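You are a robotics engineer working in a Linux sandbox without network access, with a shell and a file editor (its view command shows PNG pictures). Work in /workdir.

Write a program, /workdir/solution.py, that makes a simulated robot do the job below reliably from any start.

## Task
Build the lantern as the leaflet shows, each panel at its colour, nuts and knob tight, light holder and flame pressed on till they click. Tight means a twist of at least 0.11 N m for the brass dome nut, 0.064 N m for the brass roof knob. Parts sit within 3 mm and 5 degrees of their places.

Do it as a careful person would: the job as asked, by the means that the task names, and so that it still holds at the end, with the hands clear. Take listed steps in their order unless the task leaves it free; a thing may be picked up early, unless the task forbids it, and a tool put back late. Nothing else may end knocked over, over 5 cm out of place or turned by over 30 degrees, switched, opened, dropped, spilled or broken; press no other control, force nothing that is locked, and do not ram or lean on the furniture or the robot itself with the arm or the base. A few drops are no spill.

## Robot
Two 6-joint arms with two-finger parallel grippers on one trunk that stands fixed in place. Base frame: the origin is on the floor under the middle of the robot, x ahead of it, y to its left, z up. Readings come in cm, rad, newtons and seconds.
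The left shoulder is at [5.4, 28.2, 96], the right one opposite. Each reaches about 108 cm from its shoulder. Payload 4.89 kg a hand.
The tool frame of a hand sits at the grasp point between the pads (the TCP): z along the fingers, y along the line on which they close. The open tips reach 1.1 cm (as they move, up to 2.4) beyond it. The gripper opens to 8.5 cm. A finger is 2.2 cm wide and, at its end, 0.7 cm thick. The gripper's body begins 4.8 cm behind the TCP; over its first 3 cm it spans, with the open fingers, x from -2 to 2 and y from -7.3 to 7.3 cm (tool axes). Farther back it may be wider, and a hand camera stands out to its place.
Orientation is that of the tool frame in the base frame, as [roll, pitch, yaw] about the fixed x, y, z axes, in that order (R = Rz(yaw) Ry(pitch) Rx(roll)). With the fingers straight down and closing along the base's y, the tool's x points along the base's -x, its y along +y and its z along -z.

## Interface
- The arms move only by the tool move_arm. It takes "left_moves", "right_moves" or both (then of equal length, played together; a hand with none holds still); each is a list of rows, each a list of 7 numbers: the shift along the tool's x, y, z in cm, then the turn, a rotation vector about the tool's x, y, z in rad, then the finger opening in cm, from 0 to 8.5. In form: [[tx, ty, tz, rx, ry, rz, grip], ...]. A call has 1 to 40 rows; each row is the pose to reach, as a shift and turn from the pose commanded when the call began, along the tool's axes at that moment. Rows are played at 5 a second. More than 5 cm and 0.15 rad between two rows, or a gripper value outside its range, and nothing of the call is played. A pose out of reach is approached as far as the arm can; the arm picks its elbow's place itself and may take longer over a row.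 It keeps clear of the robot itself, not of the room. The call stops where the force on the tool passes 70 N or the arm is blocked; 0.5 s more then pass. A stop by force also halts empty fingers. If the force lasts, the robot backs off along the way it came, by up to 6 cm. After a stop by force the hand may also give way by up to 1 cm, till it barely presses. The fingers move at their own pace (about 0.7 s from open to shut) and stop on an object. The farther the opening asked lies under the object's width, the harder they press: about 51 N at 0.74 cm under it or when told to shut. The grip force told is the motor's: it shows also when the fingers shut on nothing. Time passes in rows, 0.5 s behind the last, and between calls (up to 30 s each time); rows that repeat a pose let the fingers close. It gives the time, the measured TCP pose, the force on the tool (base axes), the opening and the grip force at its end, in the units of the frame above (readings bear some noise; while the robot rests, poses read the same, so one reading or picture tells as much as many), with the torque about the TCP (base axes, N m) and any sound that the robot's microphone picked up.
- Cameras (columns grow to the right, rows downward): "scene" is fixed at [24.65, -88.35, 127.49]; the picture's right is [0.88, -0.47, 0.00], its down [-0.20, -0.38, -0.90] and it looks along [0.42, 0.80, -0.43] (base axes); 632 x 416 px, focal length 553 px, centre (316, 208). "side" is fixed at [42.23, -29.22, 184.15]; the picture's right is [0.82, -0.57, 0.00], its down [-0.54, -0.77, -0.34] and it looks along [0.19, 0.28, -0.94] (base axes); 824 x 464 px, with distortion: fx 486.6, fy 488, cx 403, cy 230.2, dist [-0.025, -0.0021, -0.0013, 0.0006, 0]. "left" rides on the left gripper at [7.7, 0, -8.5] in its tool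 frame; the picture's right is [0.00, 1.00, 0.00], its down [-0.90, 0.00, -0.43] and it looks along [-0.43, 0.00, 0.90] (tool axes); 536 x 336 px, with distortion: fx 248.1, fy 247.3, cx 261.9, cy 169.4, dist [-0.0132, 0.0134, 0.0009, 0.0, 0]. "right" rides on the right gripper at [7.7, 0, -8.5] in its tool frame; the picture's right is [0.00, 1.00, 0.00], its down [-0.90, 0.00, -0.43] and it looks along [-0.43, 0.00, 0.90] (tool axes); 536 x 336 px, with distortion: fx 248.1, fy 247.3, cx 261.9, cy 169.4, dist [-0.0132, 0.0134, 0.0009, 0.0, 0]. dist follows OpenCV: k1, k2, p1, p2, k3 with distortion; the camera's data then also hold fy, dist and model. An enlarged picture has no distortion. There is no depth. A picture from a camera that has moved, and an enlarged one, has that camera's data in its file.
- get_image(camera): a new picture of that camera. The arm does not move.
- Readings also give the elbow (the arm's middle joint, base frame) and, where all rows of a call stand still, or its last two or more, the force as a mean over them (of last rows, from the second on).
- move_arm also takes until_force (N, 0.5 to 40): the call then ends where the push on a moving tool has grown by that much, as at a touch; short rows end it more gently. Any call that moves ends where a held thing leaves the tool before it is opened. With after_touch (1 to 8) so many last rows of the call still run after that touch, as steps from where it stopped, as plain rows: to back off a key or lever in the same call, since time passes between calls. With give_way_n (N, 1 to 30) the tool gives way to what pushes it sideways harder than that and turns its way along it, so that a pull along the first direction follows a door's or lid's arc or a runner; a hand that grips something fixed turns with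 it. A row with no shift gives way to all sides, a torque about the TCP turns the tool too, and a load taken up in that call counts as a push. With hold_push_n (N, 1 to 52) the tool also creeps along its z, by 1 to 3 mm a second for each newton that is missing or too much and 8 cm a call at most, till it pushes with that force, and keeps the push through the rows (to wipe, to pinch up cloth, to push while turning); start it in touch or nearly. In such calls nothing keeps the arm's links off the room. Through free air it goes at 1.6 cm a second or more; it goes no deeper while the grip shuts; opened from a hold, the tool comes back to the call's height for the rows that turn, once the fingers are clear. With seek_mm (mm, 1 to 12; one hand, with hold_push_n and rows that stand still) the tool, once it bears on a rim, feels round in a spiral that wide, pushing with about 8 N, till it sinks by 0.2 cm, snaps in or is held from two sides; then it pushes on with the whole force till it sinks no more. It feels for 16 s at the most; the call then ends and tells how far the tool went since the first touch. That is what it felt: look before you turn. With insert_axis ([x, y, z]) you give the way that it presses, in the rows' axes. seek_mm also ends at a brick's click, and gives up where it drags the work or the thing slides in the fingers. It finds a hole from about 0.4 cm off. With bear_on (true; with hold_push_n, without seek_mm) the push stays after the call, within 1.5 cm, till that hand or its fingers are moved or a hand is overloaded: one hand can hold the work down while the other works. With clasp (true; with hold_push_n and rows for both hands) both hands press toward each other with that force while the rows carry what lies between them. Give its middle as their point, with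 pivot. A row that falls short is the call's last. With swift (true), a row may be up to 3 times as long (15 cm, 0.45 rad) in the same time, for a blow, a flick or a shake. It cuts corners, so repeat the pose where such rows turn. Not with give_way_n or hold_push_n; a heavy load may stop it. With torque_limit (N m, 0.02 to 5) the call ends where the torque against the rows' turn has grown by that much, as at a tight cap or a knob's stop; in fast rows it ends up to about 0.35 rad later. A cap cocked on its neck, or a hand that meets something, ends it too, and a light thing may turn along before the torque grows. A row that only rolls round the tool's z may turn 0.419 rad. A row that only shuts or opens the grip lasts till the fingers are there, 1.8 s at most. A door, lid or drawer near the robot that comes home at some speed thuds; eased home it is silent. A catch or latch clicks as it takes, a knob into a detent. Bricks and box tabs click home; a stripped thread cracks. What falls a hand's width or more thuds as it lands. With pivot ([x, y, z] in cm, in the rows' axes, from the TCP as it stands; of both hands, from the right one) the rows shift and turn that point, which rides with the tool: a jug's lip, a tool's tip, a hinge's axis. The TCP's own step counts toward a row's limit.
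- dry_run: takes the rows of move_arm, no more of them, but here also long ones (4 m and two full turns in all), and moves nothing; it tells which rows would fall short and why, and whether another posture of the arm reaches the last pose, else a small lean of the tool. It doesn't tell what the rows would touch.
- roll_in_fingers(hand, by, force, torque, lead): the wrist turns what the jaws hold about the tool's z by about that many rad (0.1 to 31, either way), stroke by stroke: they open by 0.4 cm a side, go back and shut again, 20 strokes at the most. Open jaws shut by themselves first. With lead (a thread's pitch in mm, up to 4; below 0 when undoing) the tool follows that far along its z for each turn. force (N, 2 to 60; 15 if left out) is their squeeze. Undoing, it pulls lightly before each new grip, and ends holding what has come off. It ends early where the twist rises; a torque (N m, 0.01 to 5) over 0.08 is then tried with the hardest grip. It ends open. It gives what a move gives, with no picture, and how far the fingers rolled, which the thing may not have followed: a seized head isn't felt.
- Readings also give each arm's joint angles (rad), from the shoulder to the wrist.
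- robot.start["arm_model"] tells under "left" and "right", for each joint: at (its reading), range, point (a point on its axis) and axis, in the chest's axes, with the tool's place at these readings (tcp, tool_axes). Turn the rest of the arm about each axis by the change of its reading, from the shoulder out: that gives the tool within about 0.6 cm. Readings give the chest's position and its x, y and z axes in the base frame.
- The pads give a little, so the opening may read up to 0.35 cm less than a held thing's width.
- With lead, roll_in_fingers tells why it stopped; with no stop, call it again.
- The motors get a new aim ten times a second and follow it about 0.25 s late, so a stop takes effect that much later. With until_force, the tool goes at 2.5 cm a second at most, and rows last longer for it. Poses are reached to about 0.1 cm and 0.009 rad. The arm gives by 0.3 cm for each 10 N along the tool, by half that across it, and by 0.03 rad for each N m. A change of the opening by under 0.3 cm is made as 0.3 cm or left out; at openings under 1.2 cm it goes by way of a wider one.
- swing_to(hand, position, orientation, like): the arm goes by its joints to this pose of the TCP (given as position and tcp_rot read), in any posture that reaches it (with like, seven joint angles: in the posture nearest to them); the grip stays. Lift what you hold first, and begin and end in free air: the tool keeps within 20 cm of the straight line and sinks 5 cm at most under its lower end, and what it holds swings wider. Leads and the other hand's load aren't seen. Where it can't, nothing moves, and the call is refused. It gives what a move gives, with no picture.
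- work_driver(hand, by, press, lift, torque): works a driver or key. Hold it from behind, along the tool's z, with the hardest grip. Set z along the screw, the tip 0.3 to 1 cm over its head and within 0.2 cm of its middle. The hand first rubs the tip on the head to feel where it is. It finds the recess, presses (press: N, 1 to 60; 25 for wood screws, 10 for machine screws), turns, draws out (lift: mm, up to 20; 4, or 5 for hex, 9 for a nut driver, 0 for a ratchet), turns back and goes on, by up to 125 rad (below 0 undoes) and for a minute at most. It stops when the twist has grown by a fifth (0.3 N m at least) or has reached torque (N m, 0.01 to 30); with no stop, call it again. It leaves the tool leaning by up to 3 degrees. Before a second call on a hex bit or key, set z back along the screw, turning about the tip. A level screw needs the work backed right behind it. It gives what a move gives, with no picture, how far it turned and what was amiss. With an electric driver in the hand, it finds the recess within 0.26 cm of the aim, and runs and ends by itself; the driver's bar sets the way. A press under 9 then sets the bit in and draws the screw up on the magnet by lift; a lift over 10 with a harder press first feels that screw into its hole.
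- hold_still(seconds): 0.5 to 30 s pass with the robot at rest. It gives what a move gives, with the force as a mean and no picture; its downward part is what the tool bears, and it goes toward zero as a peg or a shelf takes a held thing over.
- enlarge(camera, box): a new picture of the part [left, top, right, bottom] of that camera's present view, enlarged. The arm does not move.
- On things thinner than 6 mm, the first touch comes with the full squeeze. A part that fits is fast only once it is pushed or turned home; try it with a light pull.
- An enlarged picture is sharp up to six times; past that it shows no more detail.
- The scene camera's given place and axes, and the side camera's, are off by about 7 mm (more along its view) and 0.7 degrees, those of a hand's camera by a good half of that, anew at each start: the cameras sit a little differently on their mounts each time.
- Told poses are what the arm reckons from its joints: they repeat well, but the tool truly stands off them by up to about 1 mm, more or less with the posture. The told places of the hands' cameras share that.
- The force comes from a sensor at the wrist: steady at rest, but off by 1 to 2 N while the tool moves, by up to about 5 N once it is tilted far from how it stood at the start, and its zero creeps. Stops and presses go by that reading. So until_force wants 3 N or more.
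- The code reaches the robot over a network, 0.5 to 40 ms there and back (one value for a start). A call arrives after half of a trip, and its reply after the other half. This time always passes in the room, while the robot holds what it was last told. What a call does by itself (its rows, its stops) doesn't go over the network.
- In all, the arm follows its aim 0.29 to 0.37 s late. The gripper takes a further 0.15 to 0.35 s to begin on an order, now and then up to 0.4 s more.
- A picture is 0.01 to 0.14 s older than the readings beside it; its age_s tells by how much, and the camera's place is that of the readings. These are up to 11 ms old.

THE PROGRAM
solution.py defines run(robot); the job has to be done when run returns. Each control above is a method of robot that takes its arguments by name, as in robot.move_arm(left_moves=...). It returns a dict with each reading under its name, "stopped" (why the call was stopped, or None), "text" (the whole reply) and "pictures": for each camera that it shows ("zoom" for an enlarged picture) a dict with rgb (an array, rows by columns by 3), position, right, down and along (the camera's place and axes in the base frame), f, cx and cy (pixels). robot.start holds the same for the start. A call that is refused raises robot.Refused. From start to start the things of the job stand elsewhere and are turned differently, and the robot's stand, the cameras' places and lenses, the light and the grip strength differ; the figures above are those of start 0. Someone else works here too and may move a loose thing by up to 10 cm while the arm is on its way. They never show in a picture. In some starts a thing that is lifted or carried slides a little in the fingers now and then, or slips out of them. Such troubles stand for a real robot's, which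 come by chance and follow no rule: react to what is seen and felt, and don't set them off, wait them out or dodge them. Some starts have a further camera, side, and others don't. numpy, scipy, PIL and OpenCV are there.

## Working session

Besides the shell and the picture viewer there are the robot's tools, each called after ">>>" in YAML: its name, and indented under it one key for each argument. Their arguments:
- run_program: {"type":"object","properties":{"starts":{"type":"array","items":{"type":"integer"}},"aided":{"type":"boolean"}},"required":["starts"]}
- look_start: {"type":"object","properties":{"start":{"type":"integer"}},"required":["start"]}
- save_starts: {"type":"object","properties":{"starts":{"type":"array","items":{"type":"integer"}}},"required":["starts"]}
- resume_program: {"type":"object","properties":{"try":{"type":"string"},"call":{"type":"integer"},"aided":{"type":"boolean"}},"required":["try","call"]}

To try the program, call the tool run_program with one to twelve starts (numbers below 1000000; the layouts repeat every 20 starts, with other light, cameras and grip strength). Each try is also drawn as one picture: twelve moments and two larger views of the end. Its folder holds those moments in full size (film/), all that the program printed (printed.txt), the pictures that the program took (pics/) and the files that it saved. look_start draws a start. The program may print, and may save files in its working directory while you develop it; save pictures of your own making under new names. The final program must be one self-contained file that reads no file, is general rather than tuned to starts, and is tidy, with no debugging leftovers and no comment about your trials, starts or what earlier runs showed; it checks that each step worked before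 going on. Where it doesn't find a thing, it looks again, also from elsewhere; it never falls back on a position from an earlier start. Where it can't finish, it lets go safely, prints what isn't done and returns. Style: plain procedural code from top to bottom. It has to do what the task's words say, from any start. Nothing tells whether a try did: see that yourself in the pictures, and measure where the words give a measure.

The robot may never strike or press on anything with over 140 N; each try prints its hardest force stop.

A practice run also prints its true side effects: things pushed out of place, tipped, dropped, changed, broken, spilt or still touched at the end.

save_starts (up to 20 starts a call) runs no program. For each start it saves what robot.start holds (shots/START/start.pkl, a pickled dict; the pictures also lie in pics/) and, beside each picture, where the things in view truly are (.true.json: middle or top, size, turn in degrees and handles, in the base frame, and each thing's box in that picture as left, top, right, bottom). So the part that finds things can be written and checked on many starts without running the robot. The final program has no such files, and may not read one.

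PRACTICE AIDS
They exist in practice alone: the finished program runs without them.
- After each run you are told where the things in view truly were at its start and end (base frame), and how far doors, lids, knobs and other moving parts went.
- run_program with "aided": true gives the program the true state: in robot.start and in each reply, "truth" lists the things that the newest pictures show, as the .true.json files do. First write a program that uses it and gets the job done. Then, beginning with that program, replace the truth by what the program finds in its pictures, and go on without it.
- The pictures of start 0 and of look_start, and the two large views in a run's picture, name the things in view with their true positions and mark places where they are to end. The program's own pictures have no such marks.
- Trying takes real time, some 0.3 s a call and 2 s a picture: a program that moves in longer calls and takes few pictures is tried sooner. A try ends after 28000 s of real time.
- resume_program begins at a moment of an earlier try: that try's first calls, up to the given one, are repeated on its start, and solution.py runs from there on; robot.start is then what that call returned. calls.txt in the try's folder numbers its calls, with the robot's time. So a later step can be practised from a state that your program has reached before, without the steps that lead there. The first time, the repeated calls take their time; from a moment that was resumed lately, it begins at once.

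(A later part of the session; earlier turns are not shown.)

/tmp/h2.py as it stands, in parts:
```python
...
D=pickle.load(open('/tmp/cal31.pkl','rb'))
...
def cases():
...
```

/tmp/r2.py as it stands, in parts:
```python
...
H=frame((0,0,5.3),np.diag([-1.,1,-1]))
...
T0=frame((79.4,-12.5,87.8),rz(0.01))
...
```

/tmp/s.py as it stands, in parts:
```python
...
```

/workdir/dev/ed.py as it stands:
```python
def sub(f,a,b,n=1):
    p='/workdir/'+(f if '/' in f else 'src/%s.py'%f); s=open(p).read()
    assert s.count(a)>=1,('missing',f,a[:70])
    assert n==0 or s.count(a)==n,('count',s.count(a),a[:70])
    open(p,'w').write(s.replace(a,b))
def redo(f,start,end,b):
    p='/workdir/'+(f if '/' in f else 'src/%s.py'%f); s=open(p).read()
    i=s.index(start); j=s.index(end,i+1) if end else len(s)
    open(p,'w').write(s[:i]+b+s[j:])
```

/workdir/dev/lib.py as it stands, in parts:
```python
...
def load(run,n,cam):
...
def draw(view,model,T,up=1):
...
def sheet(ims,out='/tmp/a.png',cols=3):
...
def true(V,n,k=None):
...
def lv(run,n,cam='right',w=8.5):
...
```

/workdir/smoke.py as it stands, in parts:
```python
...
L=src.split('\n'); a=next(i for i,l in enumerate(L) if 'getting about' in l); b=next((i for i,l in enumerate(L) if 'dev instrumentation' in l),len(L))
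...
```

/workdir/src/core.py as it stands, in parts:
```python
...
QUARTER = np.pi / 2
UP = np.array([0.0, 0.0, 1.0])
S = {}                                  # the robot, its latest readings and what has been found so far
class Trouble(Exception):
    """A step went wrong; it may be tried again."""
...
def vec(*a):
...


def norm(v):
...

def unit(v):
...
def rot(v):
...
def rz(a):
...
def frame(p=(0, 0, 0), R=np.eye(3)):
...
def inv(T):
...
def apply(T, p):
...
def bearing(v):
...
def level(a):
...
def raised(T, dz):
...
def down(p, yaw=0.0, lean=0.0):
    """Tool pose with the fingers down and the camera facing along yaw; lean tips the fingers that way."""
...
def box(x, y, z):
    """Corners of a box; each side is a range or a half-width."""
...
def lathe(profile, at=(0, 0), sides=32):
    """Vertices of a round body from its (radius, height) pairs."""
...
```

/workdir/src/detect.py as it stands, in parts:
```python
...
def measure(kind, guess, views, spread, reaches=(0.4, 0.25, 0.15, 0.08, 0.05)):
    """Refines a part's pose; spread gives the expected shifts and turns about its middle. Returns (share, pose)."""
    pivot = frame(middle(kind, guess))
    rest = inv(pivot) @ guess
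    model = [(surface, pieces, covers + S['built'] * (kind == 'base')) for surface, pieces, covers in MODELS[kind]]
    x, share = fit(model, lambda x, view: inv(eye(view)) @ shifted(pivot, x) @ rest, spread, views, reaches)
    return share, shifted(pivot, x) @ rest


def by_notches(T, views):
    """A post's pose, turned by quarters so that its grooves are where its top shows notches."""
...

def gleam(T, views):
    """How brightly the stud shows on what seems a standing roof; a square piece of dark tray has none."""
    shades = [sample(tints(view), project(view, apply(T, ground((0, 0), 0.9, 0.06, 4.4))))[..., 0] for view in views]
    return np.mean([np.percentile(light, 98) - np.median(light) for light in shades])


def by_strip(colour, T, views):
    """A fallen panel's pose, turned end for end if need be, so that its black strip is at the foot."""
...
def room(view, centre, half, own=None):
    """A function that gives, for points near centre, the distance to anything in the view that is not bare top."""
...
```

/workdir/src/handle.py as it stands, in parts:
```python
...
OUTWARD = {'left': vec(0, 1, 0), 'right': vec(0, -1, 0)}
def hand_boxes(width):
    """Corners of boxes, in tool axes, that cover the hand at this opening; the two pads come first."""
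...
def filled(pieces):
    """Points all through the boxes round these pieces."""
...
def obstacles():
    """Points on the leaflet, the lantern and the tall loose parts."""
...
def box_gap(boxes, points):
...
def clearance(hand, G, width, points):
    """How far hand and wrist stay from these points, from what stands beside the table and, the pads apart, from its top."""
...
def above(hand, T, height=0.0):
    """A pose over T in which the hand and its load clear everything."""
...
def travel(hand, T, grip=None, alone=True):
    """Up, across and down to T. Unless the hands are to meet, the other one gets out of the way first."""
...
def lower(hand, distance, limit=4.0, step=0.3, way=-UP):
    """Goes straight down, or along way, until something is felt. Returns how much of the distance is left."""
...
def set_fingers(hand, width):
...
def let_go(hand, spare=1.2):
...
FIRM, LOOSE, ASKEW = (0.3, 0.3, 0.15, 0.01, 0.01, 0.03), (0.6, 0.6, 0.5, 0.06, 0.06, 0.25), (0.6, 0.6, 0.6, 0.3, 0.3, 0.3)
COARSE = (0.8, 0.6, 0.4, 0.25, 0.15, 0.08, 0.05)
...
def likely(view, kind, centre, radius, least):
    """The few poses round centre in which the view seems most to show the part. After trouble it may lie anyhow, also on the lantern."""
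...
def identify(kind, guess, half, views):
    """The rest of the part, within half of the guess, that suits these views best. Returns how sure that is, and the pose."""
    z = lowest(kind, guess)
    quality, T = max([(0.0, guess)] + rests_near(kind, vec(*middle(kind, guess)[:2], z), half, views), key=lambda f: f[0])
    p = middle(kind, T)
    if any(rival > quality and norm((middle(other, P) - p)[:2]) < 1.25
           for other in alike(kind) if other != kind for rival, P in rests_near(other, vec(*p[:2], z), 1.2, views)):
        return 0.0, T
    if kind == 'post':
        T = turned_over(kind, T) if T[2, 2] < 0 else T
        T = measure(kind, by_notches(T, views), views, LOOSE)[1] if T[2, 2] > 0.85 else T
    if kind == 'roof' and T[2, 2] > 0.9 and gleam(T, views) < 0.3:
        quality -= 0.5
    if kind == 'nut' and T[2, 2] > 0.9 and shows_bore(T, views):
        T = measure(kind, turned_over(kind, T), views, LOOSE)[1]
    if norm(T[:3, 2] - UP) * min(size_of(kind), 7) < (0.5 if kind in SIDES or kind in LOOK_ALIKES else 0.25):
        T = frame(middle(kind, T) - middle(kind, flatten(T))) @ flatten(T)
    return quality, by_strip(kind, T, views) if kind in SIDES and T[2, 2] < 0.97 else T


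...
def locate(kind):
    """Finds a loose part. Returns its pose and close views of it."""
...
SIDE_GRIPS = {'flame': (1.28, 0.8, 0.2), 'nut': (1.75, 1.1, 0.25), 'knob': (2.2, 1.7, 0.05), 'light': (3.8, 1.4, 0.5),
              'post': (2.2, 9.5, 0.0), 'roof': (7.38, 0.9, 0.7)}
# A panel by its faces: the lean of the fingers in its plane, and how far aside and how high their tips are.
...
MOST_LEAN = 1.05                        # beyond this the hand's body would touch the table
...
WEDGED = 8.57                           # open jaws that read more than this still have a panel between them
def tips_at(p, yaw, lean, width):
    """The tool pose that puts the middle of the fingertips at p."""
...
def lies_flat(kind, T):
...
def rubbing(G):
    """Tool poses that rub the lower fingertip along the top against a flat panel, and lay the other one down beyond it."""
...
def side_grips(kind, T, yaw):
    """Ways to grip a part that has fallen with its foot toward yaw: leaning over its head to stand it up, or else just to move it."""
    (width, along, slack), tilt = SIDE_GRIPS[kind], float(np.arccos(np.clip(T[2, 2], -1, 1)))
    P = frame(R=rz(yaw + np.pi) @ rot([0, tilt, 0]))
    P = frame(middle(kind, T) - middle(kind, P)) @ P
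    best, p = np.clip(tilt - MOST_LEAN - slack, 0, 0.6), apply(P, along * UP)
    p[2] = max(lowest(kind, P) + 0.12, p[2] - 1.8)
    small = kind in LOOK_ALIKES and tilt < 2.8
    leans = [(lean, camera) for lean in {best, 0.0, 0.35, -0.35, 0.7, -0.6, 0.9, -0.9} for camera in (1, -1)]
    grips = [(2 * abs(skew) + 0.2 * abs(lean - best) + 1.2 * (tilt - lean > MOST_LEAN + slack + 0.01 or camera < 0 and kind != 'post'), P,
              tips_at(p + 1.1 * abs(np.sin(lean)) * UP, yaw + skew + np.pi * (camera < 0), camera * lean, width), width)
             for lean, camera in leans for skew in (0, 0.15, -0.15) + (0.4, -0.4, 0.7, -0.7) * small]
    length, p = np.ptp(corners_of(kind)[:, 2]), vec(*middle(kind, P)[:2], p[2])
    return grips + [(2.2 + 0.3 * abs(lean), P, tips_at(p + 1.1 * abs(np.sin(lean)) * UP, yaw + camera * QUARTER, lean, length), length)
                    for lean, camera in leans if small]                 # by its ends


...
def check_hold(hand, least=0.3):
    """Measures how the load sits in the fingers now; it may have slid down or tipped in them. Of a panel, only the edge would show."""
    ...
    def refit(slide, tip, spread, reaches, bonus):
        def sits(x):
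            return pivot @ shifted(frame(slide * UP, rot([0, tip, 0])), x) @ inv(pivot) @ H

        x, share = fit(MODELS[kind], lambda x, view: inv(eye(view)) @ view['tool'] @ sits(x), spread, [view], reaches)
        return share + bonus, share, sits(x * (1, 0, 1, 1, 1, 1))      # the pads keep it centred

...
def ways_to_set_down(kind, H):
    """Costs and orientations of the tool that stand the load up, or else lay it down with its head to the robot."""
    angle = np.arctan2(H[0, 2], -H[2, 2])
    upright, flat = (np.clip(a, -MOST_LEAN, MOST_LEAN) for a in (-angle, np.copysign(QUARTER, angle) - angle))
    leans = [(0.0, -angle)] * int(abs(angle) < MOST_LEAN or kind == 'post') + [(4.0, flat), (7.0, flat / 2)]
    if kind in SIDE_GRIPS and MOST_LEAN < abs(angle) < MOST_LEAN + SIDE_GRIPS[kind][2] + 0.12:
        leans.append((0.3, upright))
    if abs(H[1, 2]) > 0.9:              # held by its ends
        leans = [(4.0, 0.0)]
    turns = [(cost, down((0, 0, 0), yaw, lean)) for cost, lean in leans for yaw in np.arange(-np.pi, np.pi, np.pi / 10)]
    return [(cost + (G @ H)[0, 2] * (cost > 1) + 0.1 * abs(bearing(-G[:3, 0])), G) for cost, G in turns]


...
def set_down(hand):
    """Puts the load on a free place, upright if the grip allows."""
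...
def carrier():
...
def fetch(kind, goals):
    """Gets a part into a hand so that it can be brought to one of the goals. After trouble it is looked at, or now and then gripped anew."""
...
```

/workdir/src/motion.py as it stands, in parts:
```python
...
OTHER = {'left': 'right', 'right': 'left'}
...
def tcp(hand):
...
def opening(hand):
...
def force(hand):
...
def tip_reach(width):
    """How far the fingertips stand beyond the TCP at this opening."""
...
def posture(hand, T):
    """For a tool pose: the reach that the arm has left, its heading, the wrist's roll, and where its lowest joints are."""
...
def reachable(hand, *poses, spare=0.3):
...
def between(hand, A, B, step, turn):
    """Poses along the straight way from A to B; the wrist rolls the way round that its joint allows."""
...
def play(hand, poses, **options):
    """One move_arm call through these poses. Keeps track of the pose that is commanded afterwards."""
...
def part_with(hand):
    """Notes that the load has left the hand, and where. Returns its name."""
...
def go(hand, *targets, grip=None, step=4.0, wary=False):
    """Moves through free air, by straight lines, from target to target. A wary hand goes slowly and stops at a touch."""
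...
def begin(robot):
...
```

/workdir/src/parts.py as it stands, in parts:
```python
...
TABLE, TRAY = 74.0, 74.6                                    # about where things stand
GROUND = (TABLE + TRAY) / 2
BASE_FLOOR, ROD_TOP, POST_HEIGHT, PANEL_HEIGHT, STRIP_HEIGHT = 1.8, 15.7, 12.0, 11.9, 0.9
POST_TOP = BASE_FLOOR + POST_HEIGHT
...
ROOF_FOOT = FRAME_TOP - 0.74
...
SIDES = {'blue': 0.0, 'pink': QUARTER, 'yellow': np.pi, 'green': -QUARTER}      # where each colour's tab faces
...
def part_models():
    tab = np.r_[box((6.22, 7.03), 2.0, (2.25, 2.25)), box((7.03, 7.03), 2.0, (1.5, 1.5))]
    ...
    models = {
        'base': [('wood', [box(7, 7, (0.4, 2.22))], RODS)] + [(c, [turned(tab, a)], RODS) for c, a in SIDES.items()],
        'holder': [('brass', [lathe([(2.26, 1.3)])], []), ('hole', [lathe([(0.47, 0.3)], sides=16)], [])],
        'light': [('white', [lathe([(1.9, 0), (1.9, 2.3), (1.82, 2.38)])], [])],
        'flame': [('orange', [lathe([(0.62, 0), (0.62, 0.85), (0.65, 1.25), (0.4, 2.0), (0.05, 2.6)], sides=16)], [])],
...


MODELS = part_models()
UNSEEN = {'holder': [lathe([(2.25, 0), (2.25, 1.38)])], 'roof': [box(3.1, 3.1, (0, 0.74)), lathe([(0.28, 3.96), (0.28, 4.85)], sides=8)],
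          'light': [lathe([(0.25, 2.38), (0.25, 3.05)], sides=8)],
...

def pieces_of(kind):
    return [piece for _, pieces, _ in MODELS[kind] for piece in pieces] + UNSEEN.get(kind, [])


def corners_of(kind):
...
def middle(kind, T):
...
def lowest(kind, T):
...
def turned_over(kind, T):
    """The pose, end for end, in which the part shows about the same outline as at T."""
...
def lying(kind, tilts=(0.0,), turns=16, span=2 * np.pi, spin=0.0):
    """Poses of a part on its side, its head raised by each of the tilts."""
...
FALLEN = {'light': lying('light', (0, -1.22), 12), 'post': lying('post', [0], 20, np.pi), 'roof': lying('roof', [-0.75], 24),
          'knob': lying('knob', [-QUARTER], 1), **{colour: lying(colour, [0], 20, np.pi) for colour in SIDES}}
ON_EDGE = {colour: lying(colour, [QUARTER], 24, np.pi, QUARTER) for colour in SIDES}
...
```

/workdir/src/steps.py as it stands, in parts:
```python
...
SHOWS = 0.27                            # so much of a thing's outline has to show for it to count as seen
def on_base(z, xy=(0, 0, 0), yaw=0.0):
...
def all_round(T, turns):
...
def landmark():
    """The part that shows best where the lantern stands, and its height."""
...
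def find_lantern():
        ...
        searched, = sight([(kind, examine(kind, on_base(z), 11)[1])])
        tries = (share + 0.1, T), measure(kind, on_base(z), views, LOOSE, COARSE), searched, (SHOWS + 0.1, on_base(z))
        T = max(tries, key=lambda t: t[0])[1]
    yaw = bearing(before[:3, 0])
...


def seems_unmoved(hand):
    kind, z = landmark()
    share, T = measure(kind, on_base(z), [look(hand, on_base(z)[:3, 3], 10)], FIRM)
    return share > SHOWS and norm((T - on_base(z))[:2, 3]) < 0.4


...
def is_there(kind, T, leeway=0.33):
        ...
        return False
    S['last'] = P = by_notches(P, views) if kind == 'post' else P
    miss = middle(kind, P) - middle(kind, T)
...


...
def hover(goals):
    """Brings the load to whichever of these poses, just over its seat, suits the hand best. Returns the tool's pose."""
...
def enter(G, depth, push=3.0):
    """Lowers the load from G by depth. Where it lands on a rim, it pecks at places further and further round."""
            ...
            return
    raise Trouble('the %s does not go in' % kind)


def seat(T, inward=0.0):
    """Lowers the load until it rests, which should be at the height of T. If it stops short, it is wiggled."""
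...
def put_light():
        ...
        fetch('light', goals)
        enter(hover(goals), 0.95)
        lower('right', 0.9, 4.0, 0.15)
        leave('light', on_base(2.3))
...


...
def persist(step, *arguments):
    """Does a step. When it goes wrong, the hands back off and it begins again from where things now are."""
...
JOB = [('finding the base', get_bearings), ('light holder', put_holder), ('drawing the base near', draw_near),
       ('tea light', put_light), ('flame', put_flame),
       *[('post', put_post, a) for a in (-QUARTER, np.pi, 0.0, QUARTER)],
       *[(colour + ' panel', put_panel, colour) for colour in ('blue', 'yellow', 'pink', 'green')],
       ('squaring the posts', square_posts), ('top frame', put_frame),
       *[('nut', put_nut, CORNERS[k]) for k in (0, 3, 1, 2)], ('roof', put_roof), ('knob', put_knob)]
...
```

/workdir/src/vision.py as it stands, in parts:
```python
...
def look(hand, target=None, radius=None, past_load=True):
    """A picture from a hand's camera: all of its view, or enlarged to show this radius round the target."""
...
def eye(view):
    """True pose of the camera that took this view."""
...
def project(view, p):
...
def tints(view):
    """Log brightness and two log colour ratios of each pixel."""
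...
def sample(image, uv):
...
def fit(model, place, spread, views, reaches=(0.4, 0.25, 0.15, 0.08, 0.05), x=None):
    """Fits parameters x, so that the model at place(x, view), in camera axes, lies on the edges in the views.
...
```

```bash
cd /workdir && cat > /tmp/ed1.py <<'EOF'
exec(open('/workdir/dev/ed.py').read())
sub('parts',"""        'holder': [('brass', [lathe([(2.26, 1.3)])], []), ('hole', [lathe([(0.47, 0.3)], sides=16)], [])],
""","""        'holder': [('brass', [lathe([(2.25, 0), (2.25, HOLDER_HEIGHT)])], [])],
        'mouth': [('brass', [lathe([(2.26, 1.3)])], []), ('hole', [lathe([(0.47, 0.3)], sides=16)], [])],
        'underside': [('brass', [lathe([(2.26, 0.08)])], [])],
""")
sub('parts',"BASE_FLOOR, ROD_TOP, POST_HEIGHT, PANEL_HEIGHT, STRIP_HEIGHT = 1.8, 15.7, 12.0, 11.9, 0.9","BASE_FLOOR, ROD_TOP, HOLDER_HEIGHT, POST_HEIGHT, PANEL_HEIGHT, STRIP_HEIGHT = 1.8, 15.7, 1.38, 12.0, 11.9, 0.9")
sub('parts',"UNSEEN = {'holder': [lathe([(2.25, 0), (2.25, 1.38)])], 'roof'","UNSEEN = {'roof'")
sub('parts','''def pieces_of(kind):''','''def model_of(kind, T):
    """What to go by for a part at about T. The wall of a level holder mirrors the top, so only its upper face counts."""
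    if kind == 'holder' and abs(T[2, 2]) > 0.8:
        kind = 'mouth' if T[2, 2] > 0 else 'underside'
    return MODELS[kind]


def pieces_of(kind):''')
sub('parts',"""          'knob': lying('knob', [-QUARTER], 1), **{colour""","""          'knob': lying('knob', [-QUARTER], 1), 'holder': lying('holder', [0], 12, np.pi) + lying('holder', [0.7], 12),
          **{colour""")
sub('detect',"for surface, pieces, covers in MODELS[kind]]","for surface, pieces, covers in model_of(kind, guess)]")
sub('detect','''def gleam(T, views):''','''def by_mouth(T, views):
    """The holder's pose, turned over if need be: its wall shows as a ring in its mouth, while its underside is plain."""
    toward, view = max(((unit(apply(inv(T), eye(view)[:3, 3]) - HOLDER_HEIGHT / 2 * UP), view) for view in views), key=lambda v: abs(v[0][2]))
    rings = np.array([lathe([(r, HOLDER_HEIGHT * (toward[2] > 0))]) for r in np.linspace(1.5, 2.1, 7)])
    rings = rings[:, np.abs(rings[0, :, :2] @ toward[:2]) < 0.9]      # where they are not foreshortened
    hollow = np.median(np.ptp(sample(tints(view), project(view, apply(T, rings)))[..., 0], axis=0)) > 0.27
    return T if hollow == (toward[2] > 0) else turned_over('holder', T)


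def gleam(T, views):''')
sub('handle',"""    if kind == 'roof' and T[2, 2] > 0.9 and gleam""","""    if kind == 'holder':
        T = by_mouth(T, views)
    if kind == 'roof' and T[2, 2] > 0.9 and gleam""")
sub('handle',"'post': (2.2, 9.5, 0.0), 'roof': (7.38, 0.9, 0.7)}","'post': (2.2, 9.5, 0.0), 'roof': (7.38, 0.9, 0.7), 'holder': (4.5, 0.7, 1.4)}")
sub('handle',"p[2] - 1.8)","p[2] - (0.9 if kind == 'holder' else 1.8))")
sub('handle',"for lean, camera in leans if small]                 # by its ends","for lean, camera in leans if small or kind == 'holder' and abs(tilt - QUARTER) < 0.4]      # by its ends")
sub('handle',"x, share = fit(MODELS[kind], lambda x, view: inv(eye(view)) @ view['tool'] @ sits(x)","x, share = fit(model_of(kind, tcp(hand) @ H), lambda x, view: inv(eye(view)) @ view['tool'] @ sits(x)")
redo('handle',"    upright, flat = (np.clip","    if abs(H[1, 2]) > 0.9:              # held","""    flat = np.clip(np.copysign(QUARTER, angle) - angle, -MOST_LEAN, MOST_LEAN)
    leans = [(0.0, -angle)] * int(abs(angle) < MOST_LEAN or kind == 'post') + [(4.0, flat), (7.0, flat / 2)]
    leans += [(cost, np.copysign(lean, -angle)) for cost, lean in ((0.3, MOST_LEAN), (1.0, 0.65))
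              if kind in SIDE_GRIPS and lean < abs(angle) < lean + SIDE_GRIPS[kind][2] + 0.12]
""")
sub('steps',"by_notches(P, views) if kind == 'post' else P","by_notches(P, views) if kind == 'post' else by_mouth(P, views) if kind == 'holder' else P")
sub('steps',"""        tries = (share + 0.1, T), measure(kind, on_base(z), views, LOOSE, COARSE), searched, (SHOWS + 0.1, on_base(z))
""","""        tries = [(share + 0.1, T), measure(kind, on_base(z), views, LOOSE, COARSE), searched, (SHOWS + 0.1, on_base(z))]
        tries += [measure(kind, on_base(z, d * level(a)), views, FIRM) for d in (0.7, 1.4, 2.1) for a in SIDES.values()]
""")
sub('steps',"""def seems_unmoved(hand):
    kind, z = landmark()
    share, T = measure(kind, on_base(z), [look(hand, on_base(z)[:3, 3], 10)], FIRM)
    return share > SHOWS and norm""",'''def seems_unmoved(hand):
    """A quick look at the lantern. Half of its outline would still fit if it had slid along two of its sides."""
    kind, z = landmark()
    share, T = measure(kind, on_base(z), [look(hand, on_base(z)[:3, 3], 10)], FIRM)
    return share > (SHOWS if S['held', hand][0] == 'nut' else 0.62) and norm''')
sub('steps',"""    raise Trouble('the %s does not go in' % kind)""","""    if kind in ('frame', 'roof'):
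        set_down(hand)                  # it hides the lantern, which has to be measured anew
    raise Trouble('the %s does not go in' % kind)""")
sub('steps',"""        enter(hover(goals), 0.95)
        seat(on_base(ROOF_FOOT))""","""        enter(hover(goals), 0.95, 5.0)
        seat(on_base(ROOF_FOOT))""")
EOF
python3 /tmp/ed1.py && cat >> /tmp/r2.py <<'EOF'
    print([(round(s,2),T[:2,3].round(2)) for s,T in sorted([measure('top',T0@frame(d*level(a)),V,FIRM) for d in (.7,1.4,2.1) for a in SIDES.values()],key=lambda m:-m[0])[:2]])
EOF
python3 /tmp/r2.py | grep "^\["; cat > /tmp/h4.py <<'EOF'
__name__='x'
exec(open('/tmp/h2.py').read())
import time
for s,name,V,p in cases():
    q,T=identify('holder',frame(p),2.2,V); print(s,name,'%.2f'%q,'t%.0f'%np.degrees(np.arccos(np.clip(T[2,2],-1,1))),'low %.2f'%lowest('holder',T),end='; ')
print()
S.update(D[103]); run='031_start103'
c=[int(l.split()[0]) for l in open(f'/workdir/runs/{run}/calls.txt') if 'enlarge' in l]
ims=[]
S['shoulder','right']=vec(5.4,-28.2,96);S['shoulder','left']=vec(5.4,28.2,96); S['attempt']=1
for n in (82,84,87):
    v=lv(run,n); r=likely(v,'holder',S['base'][:3,3],13,0.45); print(n,[(middle('holder',T).round(1),round(T[2,2],2)) for T in r])
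g=r[0]
for p in ((72,75),(77,80),(89,91),(93,95)):
    V=[lv(run,n) for n in p]
    for guess in (g,on_base(BASE_FLOOR,(1.5,-1,0))):
        q,T=identify('holder',guess,2.2,V); print(p,'%.2f'%q,middle('holder',T),T[:3,2],'low %.2f'%lowest('holder',T))
    ims+=[draw(v,MODELS['holder'],inv(eye(v))@T)[::2,::2] for v in V]
sheet(ims,cols=4)
EOF
python3 /tmp/h4.py
```

```text
[(0.96, array([ 80.82, -12.5 ])), (0.41, array([ 81.61, -12.5 ]))]
[(0.9, array([ 80.95, -12.61])), (0.4, array([ 80.15, -12.59]))]
96 up 1.87 t0 low 74.90; 97 up 1.83 t0 low 74.65; 98 up 1.80 t0 low 74.70; 99 up 1.83 t0 low 74.69; 100 up 1.86 t0 low 74.67; 101 up 1.78 t0 low 74.63; 102 up 1.84 t0 low 74.72; 103 up 1.86 t0 low 74.62; 104 up 1.86 t0 low 74.83; 105 up 1.83 t0 low 74.59; 106 up 1.51 t0 low 74.64; 107 up 1.60 t0 low 74.52; 96 upB 1.68 t8 low 75.83; 97 upB 1.54 t9 low 75.64; 98 upB 1.63 t8 low 75.62; 99 upB 1.65 t0 low 75.91; 100 upB 1.68 t0 low 75.91; 101 upB 1.63 t0 low 75.87; 102 upB 1.64 t8 low 75.72; 105 upB 1.62 t0 low 75.79; 106 upB 1.54 t0 low 75.68; 107 upB 1.67 t8 low 75.63; 104 down 1.72 t177 low 74.64; 104 downB 1.57 t176 low 75.76; 104 downB 1.56 t176 low 75.81; 
82 [(array([ 73.7, -22.9,  78. ]), np.float64(0.0))]
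84 [(array([ 73.5, -22.9,  78. ]), np.float64(0.0)), (array([ 73.5, -23.3,  80.4]), np.float64(0.0))]
87 [(array([ 73.5, -22.9,  78. ]), np.float64(0.0)), (array([ 73.3, -22.5,  80.4]), np.float64(0.0))]
(72, 75) 1.42 [ 73.31  -23.019  78.109] [0.883 0.469 0.008] low 75.85
(72, 75) 1.43 [ 73.31  -23.024  78.129] [0.884 0.468 0.008] low 75.87
(77, 80) 1.39 [ 73.343 -22.946  77.851] [0.882 0.471 0.02 ] low 75.59
(77, 80) 1.39 [ 73.37  -23.047  77.986] [0.882 0.471 0.02 ] low 75.72
(89, 91) 1.43 [ 73.348 -23.001  77.86 ] [0.883 0.47  0.009] low 75.60
(89, 91) 1.41 [ 73.352 -22.986  77.817] [0.883 0.468 0.005] low 75.57
(93, 95) 1.59 [ 73.333 -22.934  77.725] [ 0.884  0.468 -0.006] low 75.47
(93, 95) 1.60 [ 73.331 -22.926  77.695] [ 0.884  0.468 -0.007] low 75.44
```

View /tmp/a.png

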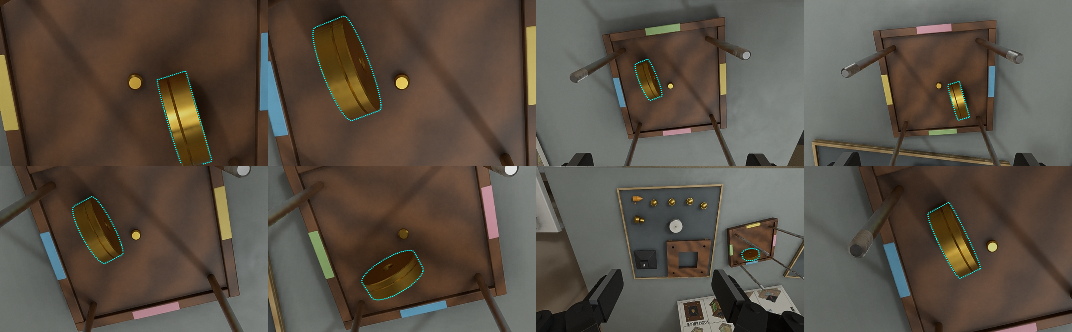

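```bash
cd /workdir && cat > /tmp/ed2.py <<'EOF'
exec(open('/workdir/dev/ed.py').read())
sub('handle',"""    if kind == 'holder':
        T = by_mouth(T, views)
""","")
sub('handle',"""    return quality, by_strip(kind""","""    if kind == 'holder':
        T = by_mouth(T, views)
    return quality, by_strip(kind""")
EOF
python3 /tmp/ed2.py; cat > dev/x8.py <<'EOF'

NAMES='prep holder near light flame post0 post1 post2 post3 blue yellow pink green square frame nut0 nut1 nut2 nut3 roof knob'.split()
def job(first,last='knob',skip=(),most=900):
    for name,(_,step,*a) in list(zip(NAMES,JOB))[NAMES.index(first):NAMES.index(last)+1]:
        if name in skip: continue
        CAP[1]=S['now']['time']+most
        try: persist(globals()[step.__name__],*a)
        except (Trouble,StepUp) as e:
            L('GAVE UP',name,e); CAP[1]=S['now']['time']+300
            try: persist(stand_clear)
            except (Trouble,StepUp): break
    CAP[1]=1e9
PAR={'txt':None,'v':0,'held':False}; RND=random.Random(0)

def hold_tray(hand, T):
    """Bears on the tray with the other hand, lest it slide along when this one rubs on it beside the panel at T."""
    helper, G, tall = OTHER[hand], S['aim', hand], obstacles()
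    working = np.concatenate([apply(G, filled(hand_boxes(8.5)))] + [p + filled([box(5, 5, 5)]) for p in posture(hand, G)[3]])
    fittings = [vec(*points.mean(0)[:2], TRAY) for (name, _), points in S['things'].items() if name != 'roof']
    spots = np.unique(np.round([a + t * (b - a) for a, b, t in product(fittings, fittings, (-0.1, 0.25, 0.5))]), axis=0) * (1, 1, 0) + TRAY * UP
    spots = spots[room(PAR['wide'], spots.mean(0), 22)(spots) > 1.7]
    for p in sorted(spots, key=lambda p: -norm(p - G[:3, 3]) - p @ OUTWARD[helper])[:30]:
        for lean, aside in product((0.5, 0.3, 0.7), (0, 0.6, -0.6)):
            P = tips_at(p + 1.1 * np.sin(lean) * UP, bearing(-OUTWARD[helper]) + aside, lean, 0)
            way = [raised(P, d) for d in (0, 5, 10)] + between(helper, S['aim', helper], above(helper, P), 6, 0.5)
            if reachable(helper, P) and all(clearance(helper, M, 0, tall) > 0.8 and clearance(helper, M, 0, working) > 3 for M in way):
                travel(helper, raised(P, 2.5), grip=0.0, alone=False)
                lower(helper, 3.0, 3.0, 0.25)
                play(helper, [S['aim', helper]] * 8, hold_push_n=28, bear_on=True)
                return p
_come=come_down
def come_down(hand,kind,T,G,gap):
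    PAR['held']=None
    if kind in SIDES and gap>8 and PAR['v']==3: PAR['held']=hold_tray(hand,T); L('HOLD TRAY',PAR['held'])
    return _come(hand,kind,T,G,gap)
def straddle(hand, kind, T):
    z=apply(S['aim',hand],np.concatenate(hand_boxes(8.5)[:2]))[:,2].min()
    v=PAR['v'] if PAR['v']!=3 or PAR['held'] is not None else RND.choice((1,2,4))
    poses = rubbing(S['aim', hand]); side=np.sign(S['aim',hand][2,1]); way=level(bearing(side*S['aim',hand][:3,1]))
    go(hand, poses[0], step=0.2)
    rest = force(hand)[2]
    if v in(1,2,4):
        play(hand,[frame(0.05*k*way)@poses[0] for k in range(1,11)],hold_push_n=max(1.0,rest+3))
        poses=[frame(0.5*way+(S['aim',hand]-poses[0])[2,3]*UP)@P for P in poses]
    play(hand, poses, hold_push_n=max(1.,rest + {2:11,4:7}.get(v,18))); w=opening(hand); f=force(hand)
    play(hand, [S['aim', hand]] * 6, hold_push_n=max(1.0, rest + 6))
    G = S['aim', hand] = tcp(hand)
    across = level(bearing(G[:3, 1]))
    PAR['txt']='TRIAL %s v%d %s z0 %.2f rest %.0f along %.0f | w %.2f %.2f lat %.0f tips %s other %.0f'%('table' if z<74.4 else 'tray',v,hand[0],z,rest,apply(inv(T),G[:3,3])[2]-6,w,opening(hand),f@way,apply(G,[(0,s*side*4.3,1.06) for s in(-1,1)])[:,2],force(OTHER[hand])[2])
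    look(hand,apply(tcp(hand),(0,0,1)),4)
    return frame(((apply(G, tip_reach(8.5) * UP) - middle(kind, T)) @ across) * across) @ T, G
_take=take
def take(kind,T,views,goals):
    PAR.update(txt=None,v=RND.choice((0,1,1,2,2,4,3,3,3)))
    if kind in SIDES and PAR['v']==3 and lies_flat(kind,T): PAR['wide']=look(views[0]['camera'])
    try:
        _take(kind,T,views,goals)
        if PAR['txt']: check_hold(carrier())
    except Trouble as e:
        if PAR['txt']: L(PAR['txt'],'=> FAIL',e)
        raise
    if PAR['txt']: L(PAR['txt'],'=> OK w %.2f'%opening(carrier()))
def release():
    h=carrier(); kind=S['held',h][0]; lower(h,4,4.,.4); part_with(h); set_fingers(h,8.5); G=S['aim',h]
    tip=frame((0,4.3,1.06))
    play(h,[G@tip@frame((0,.05*k,0),rot([-.025*k*-1,0,0]))@inv(tip) for k in range(9)],hold_push_n=14)
    go(h,raised(S['aim',h],3)); L('released w %.2f'%opening(h))
    if opening(h)>WEDGED+.03:
        S['held',h]=kind,inv(G)@S['last']; go(h,raised(G,3),grip=8.2); return False
    return True
def lay(colour):
    hand=carrier(); H=S['held',hand][1]; tall=obstacles()
    pins=np.array([p.mean(0) for (n,_),p in S['things'].items() if n in('pin','post')])
    for _ in range(400):
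        c=vec(pins[:,0].max()+8+RND.uniform(-.7,.7),pins[:,1].mean()+RND.uniform(-1,1.5),TRAY+.4); a=RND.choice((0,1,2,3))*QUARTER+RND.uniform(-.2,.2); s=RND.choice((1,-1))
        P=frame(c-5.6*s*level(a),rz(a)@rot([0,s*RND.choice((.25,.5)),0])); G=P@inv(H)
        if reachable(hand,G,raised(G,8),spare=1.) and clearance(hand,G,3,tall)>1.5 and box_gap(corners_of(colour)[None],apply(inv(P),tall))>.7: break
    else: raise Trouble('no drop place')
    travel(hand,G); part_with(hand); set_fingers(hand,2.0); go(hand,raised(G,7)); L('LAID',colour,c)
    S['last']=frame(P[:3,3]-.25*UP,rz(a)@rot([0,s*QUARTER,0]))
def panel_trial(colour,goals):
    S['attempt']=1; S['tried']=[]
    if carrier():
        fetch(colour,goals); lay(colour)
    T,views=locate(colour)
    if lies_flat(colour,T) and lowest(colour,T)>74.3:
        S['tried']=[np.eye(4)]*RND.choice((0,1,3)) if PAR.get('none',0)<2 else []
        try: take(colour,T,views,goals); PAR['none']=0
        except Trouble as e:
            PAR['none']=PAR.get('none',0)+(PAR['txt'] is None); raise
        if S['width',carrier()]>7: release()
    else:
        last=T
        def again():
            if S['attempt']==0: S['last']=last if T[2,2]<.97 else None; S['attempt']=1
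            fetch(colour,goals)
        if T[2,2]>.97: take(colour,T,views,goals)
        else: persist(again)
def holder_trial(D):
    goals=all_round(on_base(2.8),24)
    if not D:
        fetch('holder',goals); hand=carrier(); H=S['held',hand][1]; tall=obstacles()
        for _ in range(400):
            over=RND.random()<.4
            p=S['base'][:3,3]+((RND.uniform(-2,2),RND.uniform(-2,2),RND.uniform(8,19)) if over else (RND.uniform(-13,-3),RND.uniform(-22,-11),RND.uniform(5,14)))
            G=down(p,RND.uniform(-3,3),RND.choice((0,.5,-.6,-.9))*(RND.random()<.8))@frame((0,0,-2))
            if reachable(hand,G,raised(G,8),spare=1.) and all(clearance(hand,raised(G,d),5.7,tall)>.8 for d in(0,3,6,10)): break
        travel(hand,G); part_with(hand); set_fingers(hand,5.7); L('DROPPED holder',p); D.append(1); raise Trouble('dropped')
    fetch('holder',goals); check_hold('right')
    L('RECOVERED holder attempt',S['attempt'])
_mouth=by_mouth
def by_mouth(T,views):
    r=_mouth(T,views)
    if PAR.get('lie') and r[2,2]>.99: PAR['lie']=False; L('LIE'); r=turned_over('holder',r)
    elif PAR.get('lie2') and abs(r[2,2])<.3: PAR['lie2']=False; L('LIE2'); r=turned_over('holder',r)
    return r
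def main(robot):
    begin(robot); RND.seed(int(np.asarray(robot.start['pictures']['scene']['rgb'],float).sum()))
    CAP[0]=1450
    job('prep','prep')
    if any(norm(S['base'][:2,3]-xy)<.4 for xy in HOLDER_BENCH):
        for n in range(20):
            CAP[1]=S['now']['time']+600; PAR.update(lie=n%3==1,lie2=n%3==1)
            try: persist(holder_trial,[1]*(n%3==1))
            except (Trouble,StepUp) as e: L('GAVE UP holder',e); return
    job('post0','post3',most=250)
    for colour in ('blue','yellow','pink'):
        a=SIDES[colour]; goals=all_round(on_base(POST_TOP+.4,5*level(a),a),2); S['last']=None
        while True:
            try: panel_trial(colour,goals)
            except (Trouble,S['robot'].Refused) as e:
                if 'not to be found' in str(e): break
                try:
                    for hand in OTHER:
                        if not S['held',hand] and S['grip',hand]<opening(hand)+.1: let_go(hand)
                        go(hand,above(hand,S['aim',hand]))
                except Trouble: pass
EOF
python3 - <<'EOF'
import json,glob
for s in range(20):
    for f in glob.glob(f'/workdir/shots/{s}/**/*.true.json',recursive=True):
        t=json.load(open(f)); b=[x for x in (t if isinstance(t,list) else t.get('things',t)) if 'lantern base' in str(x)]
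        if b: print(s,b[0]['centre'][:2],end='; '); break
EOF
sed -n 1,200p smoke.py | cut -c1-200 | tail -32
```

```text
0 [74.2, -12.2]; 1 [86.2, -17.1]; 2 [76.2, -16.1]; 3 [70.8, -22.2]; 4 [71.9, -16.5]; 5 [75.3, -20.9]; 6 [81.0, -12.5]; 7 [79.8, -15.6]; 8 [82.6, -5.0]; 9 [75.9, -3.2]; 10 [69.9, -3.2]; 11 [72.0, -8.7]; 12 [76.8, -16.4]; 13 [71.8, -7.5]; 14 [80.9, -21.7]; 15 [75.0, -6.4]; 16 [81.9, -11.3]; 17 [79.9, -21.5]; 18 [75.6, -20.5]; 19 [86.4, -13.0];         if S['last'] is not None and radius==13 and G['lowest'](kind,S['last'])<75: T=frame(R=S['last'][:3,:3]); T=G['raised'](T,-G['lowest'](kind,T))
        if kind in G['SIDES'] and abs(T[2,0])>.9 and rnd.random()<.6: T=rnd.choice(G['lying'](kind,(.12,.2),20,spin=rnd.choice((0,np.pi/2))))
        want[0]=frame(p-G['middle'](kind,T)*(1,1,0))@T
        return [(.8,want[0])] if rnd.random()>rate else []
    want=[None]
    def match(views,kind,rests,p,half):
        f=next((f for f in callers() if f.f_code.co_name=='examine'),None)
        if f and kind in G['SIDES'] and abs(f.f_locals['guess'][2,0])>.5:
            g=f.f_locals['guess']; r=random.Random(str(g)); T=r.choice(G['lying'](kind,(0,.12,.2),20,spin=r.choice((0,np.pi/2)))); T=T if abs(T[2,0])>.9 else G['lying'](kind,[.2],20)[r.randrange(20)]
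            return [(.8,frame(vec(*(G['middle'](kind,g)-G['middle'](kind,T))[:2],74.3))@T)]
        return [(.8,f.f_locals['guess'])] if f else [(.8,want[0])]
    def agreement(kind,T,views):
        fs=callers(); want=next(f for f in fs if f.f_code.co_name=='examine').f_locals['kind']
        return .7*(kind==want)+rnd.random()*.1
    for n,f in dict(fit=fit,detect=detect,match=match,agreement=agreement).items():
        G[{'fit':'_fit','detect':'_detect','agreement':'_agree'}.get(n,n) if '_fit' in G else n]=f
    if '_fit' in G: G['cv2'].imwrite=lambda *a:0
    if os.environ.get('TRACE'): sys.settrace(tracer)
    try: G['run'](Fake())
    finally: sys.settrace(None)
    if '_fit' in G and 'Traceback' in open('log.txt').read(): print(open('log.txt').read()[-900:])
L=src.split('\n'); a=next(i for i,l in enumerate(L) if 'getting about' in l); b=next((i for i,l in enumerate(L) if 'dev instrumentation' in l),len(L))
import dis,types
lines=set()
def walk(c):
    if c.co_name not in FAST and c.co_name!='<module>': lines.update(l for _,_,l in c.co_lines() if l and l!=c.co_firstlineno)
    if c.co_name not in FAST:
        for k in c.co_consts:
            if isinstance(k,types.CodeType): walk(k)
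walk(compile(src,'solution.py','exec'))
for i in sorted(lines-hit) if hit else ():
    if a<i<=b and 'raise Trouble' not in L[i-1]: print('not run',i,L[i-1].strip()[:90])
```

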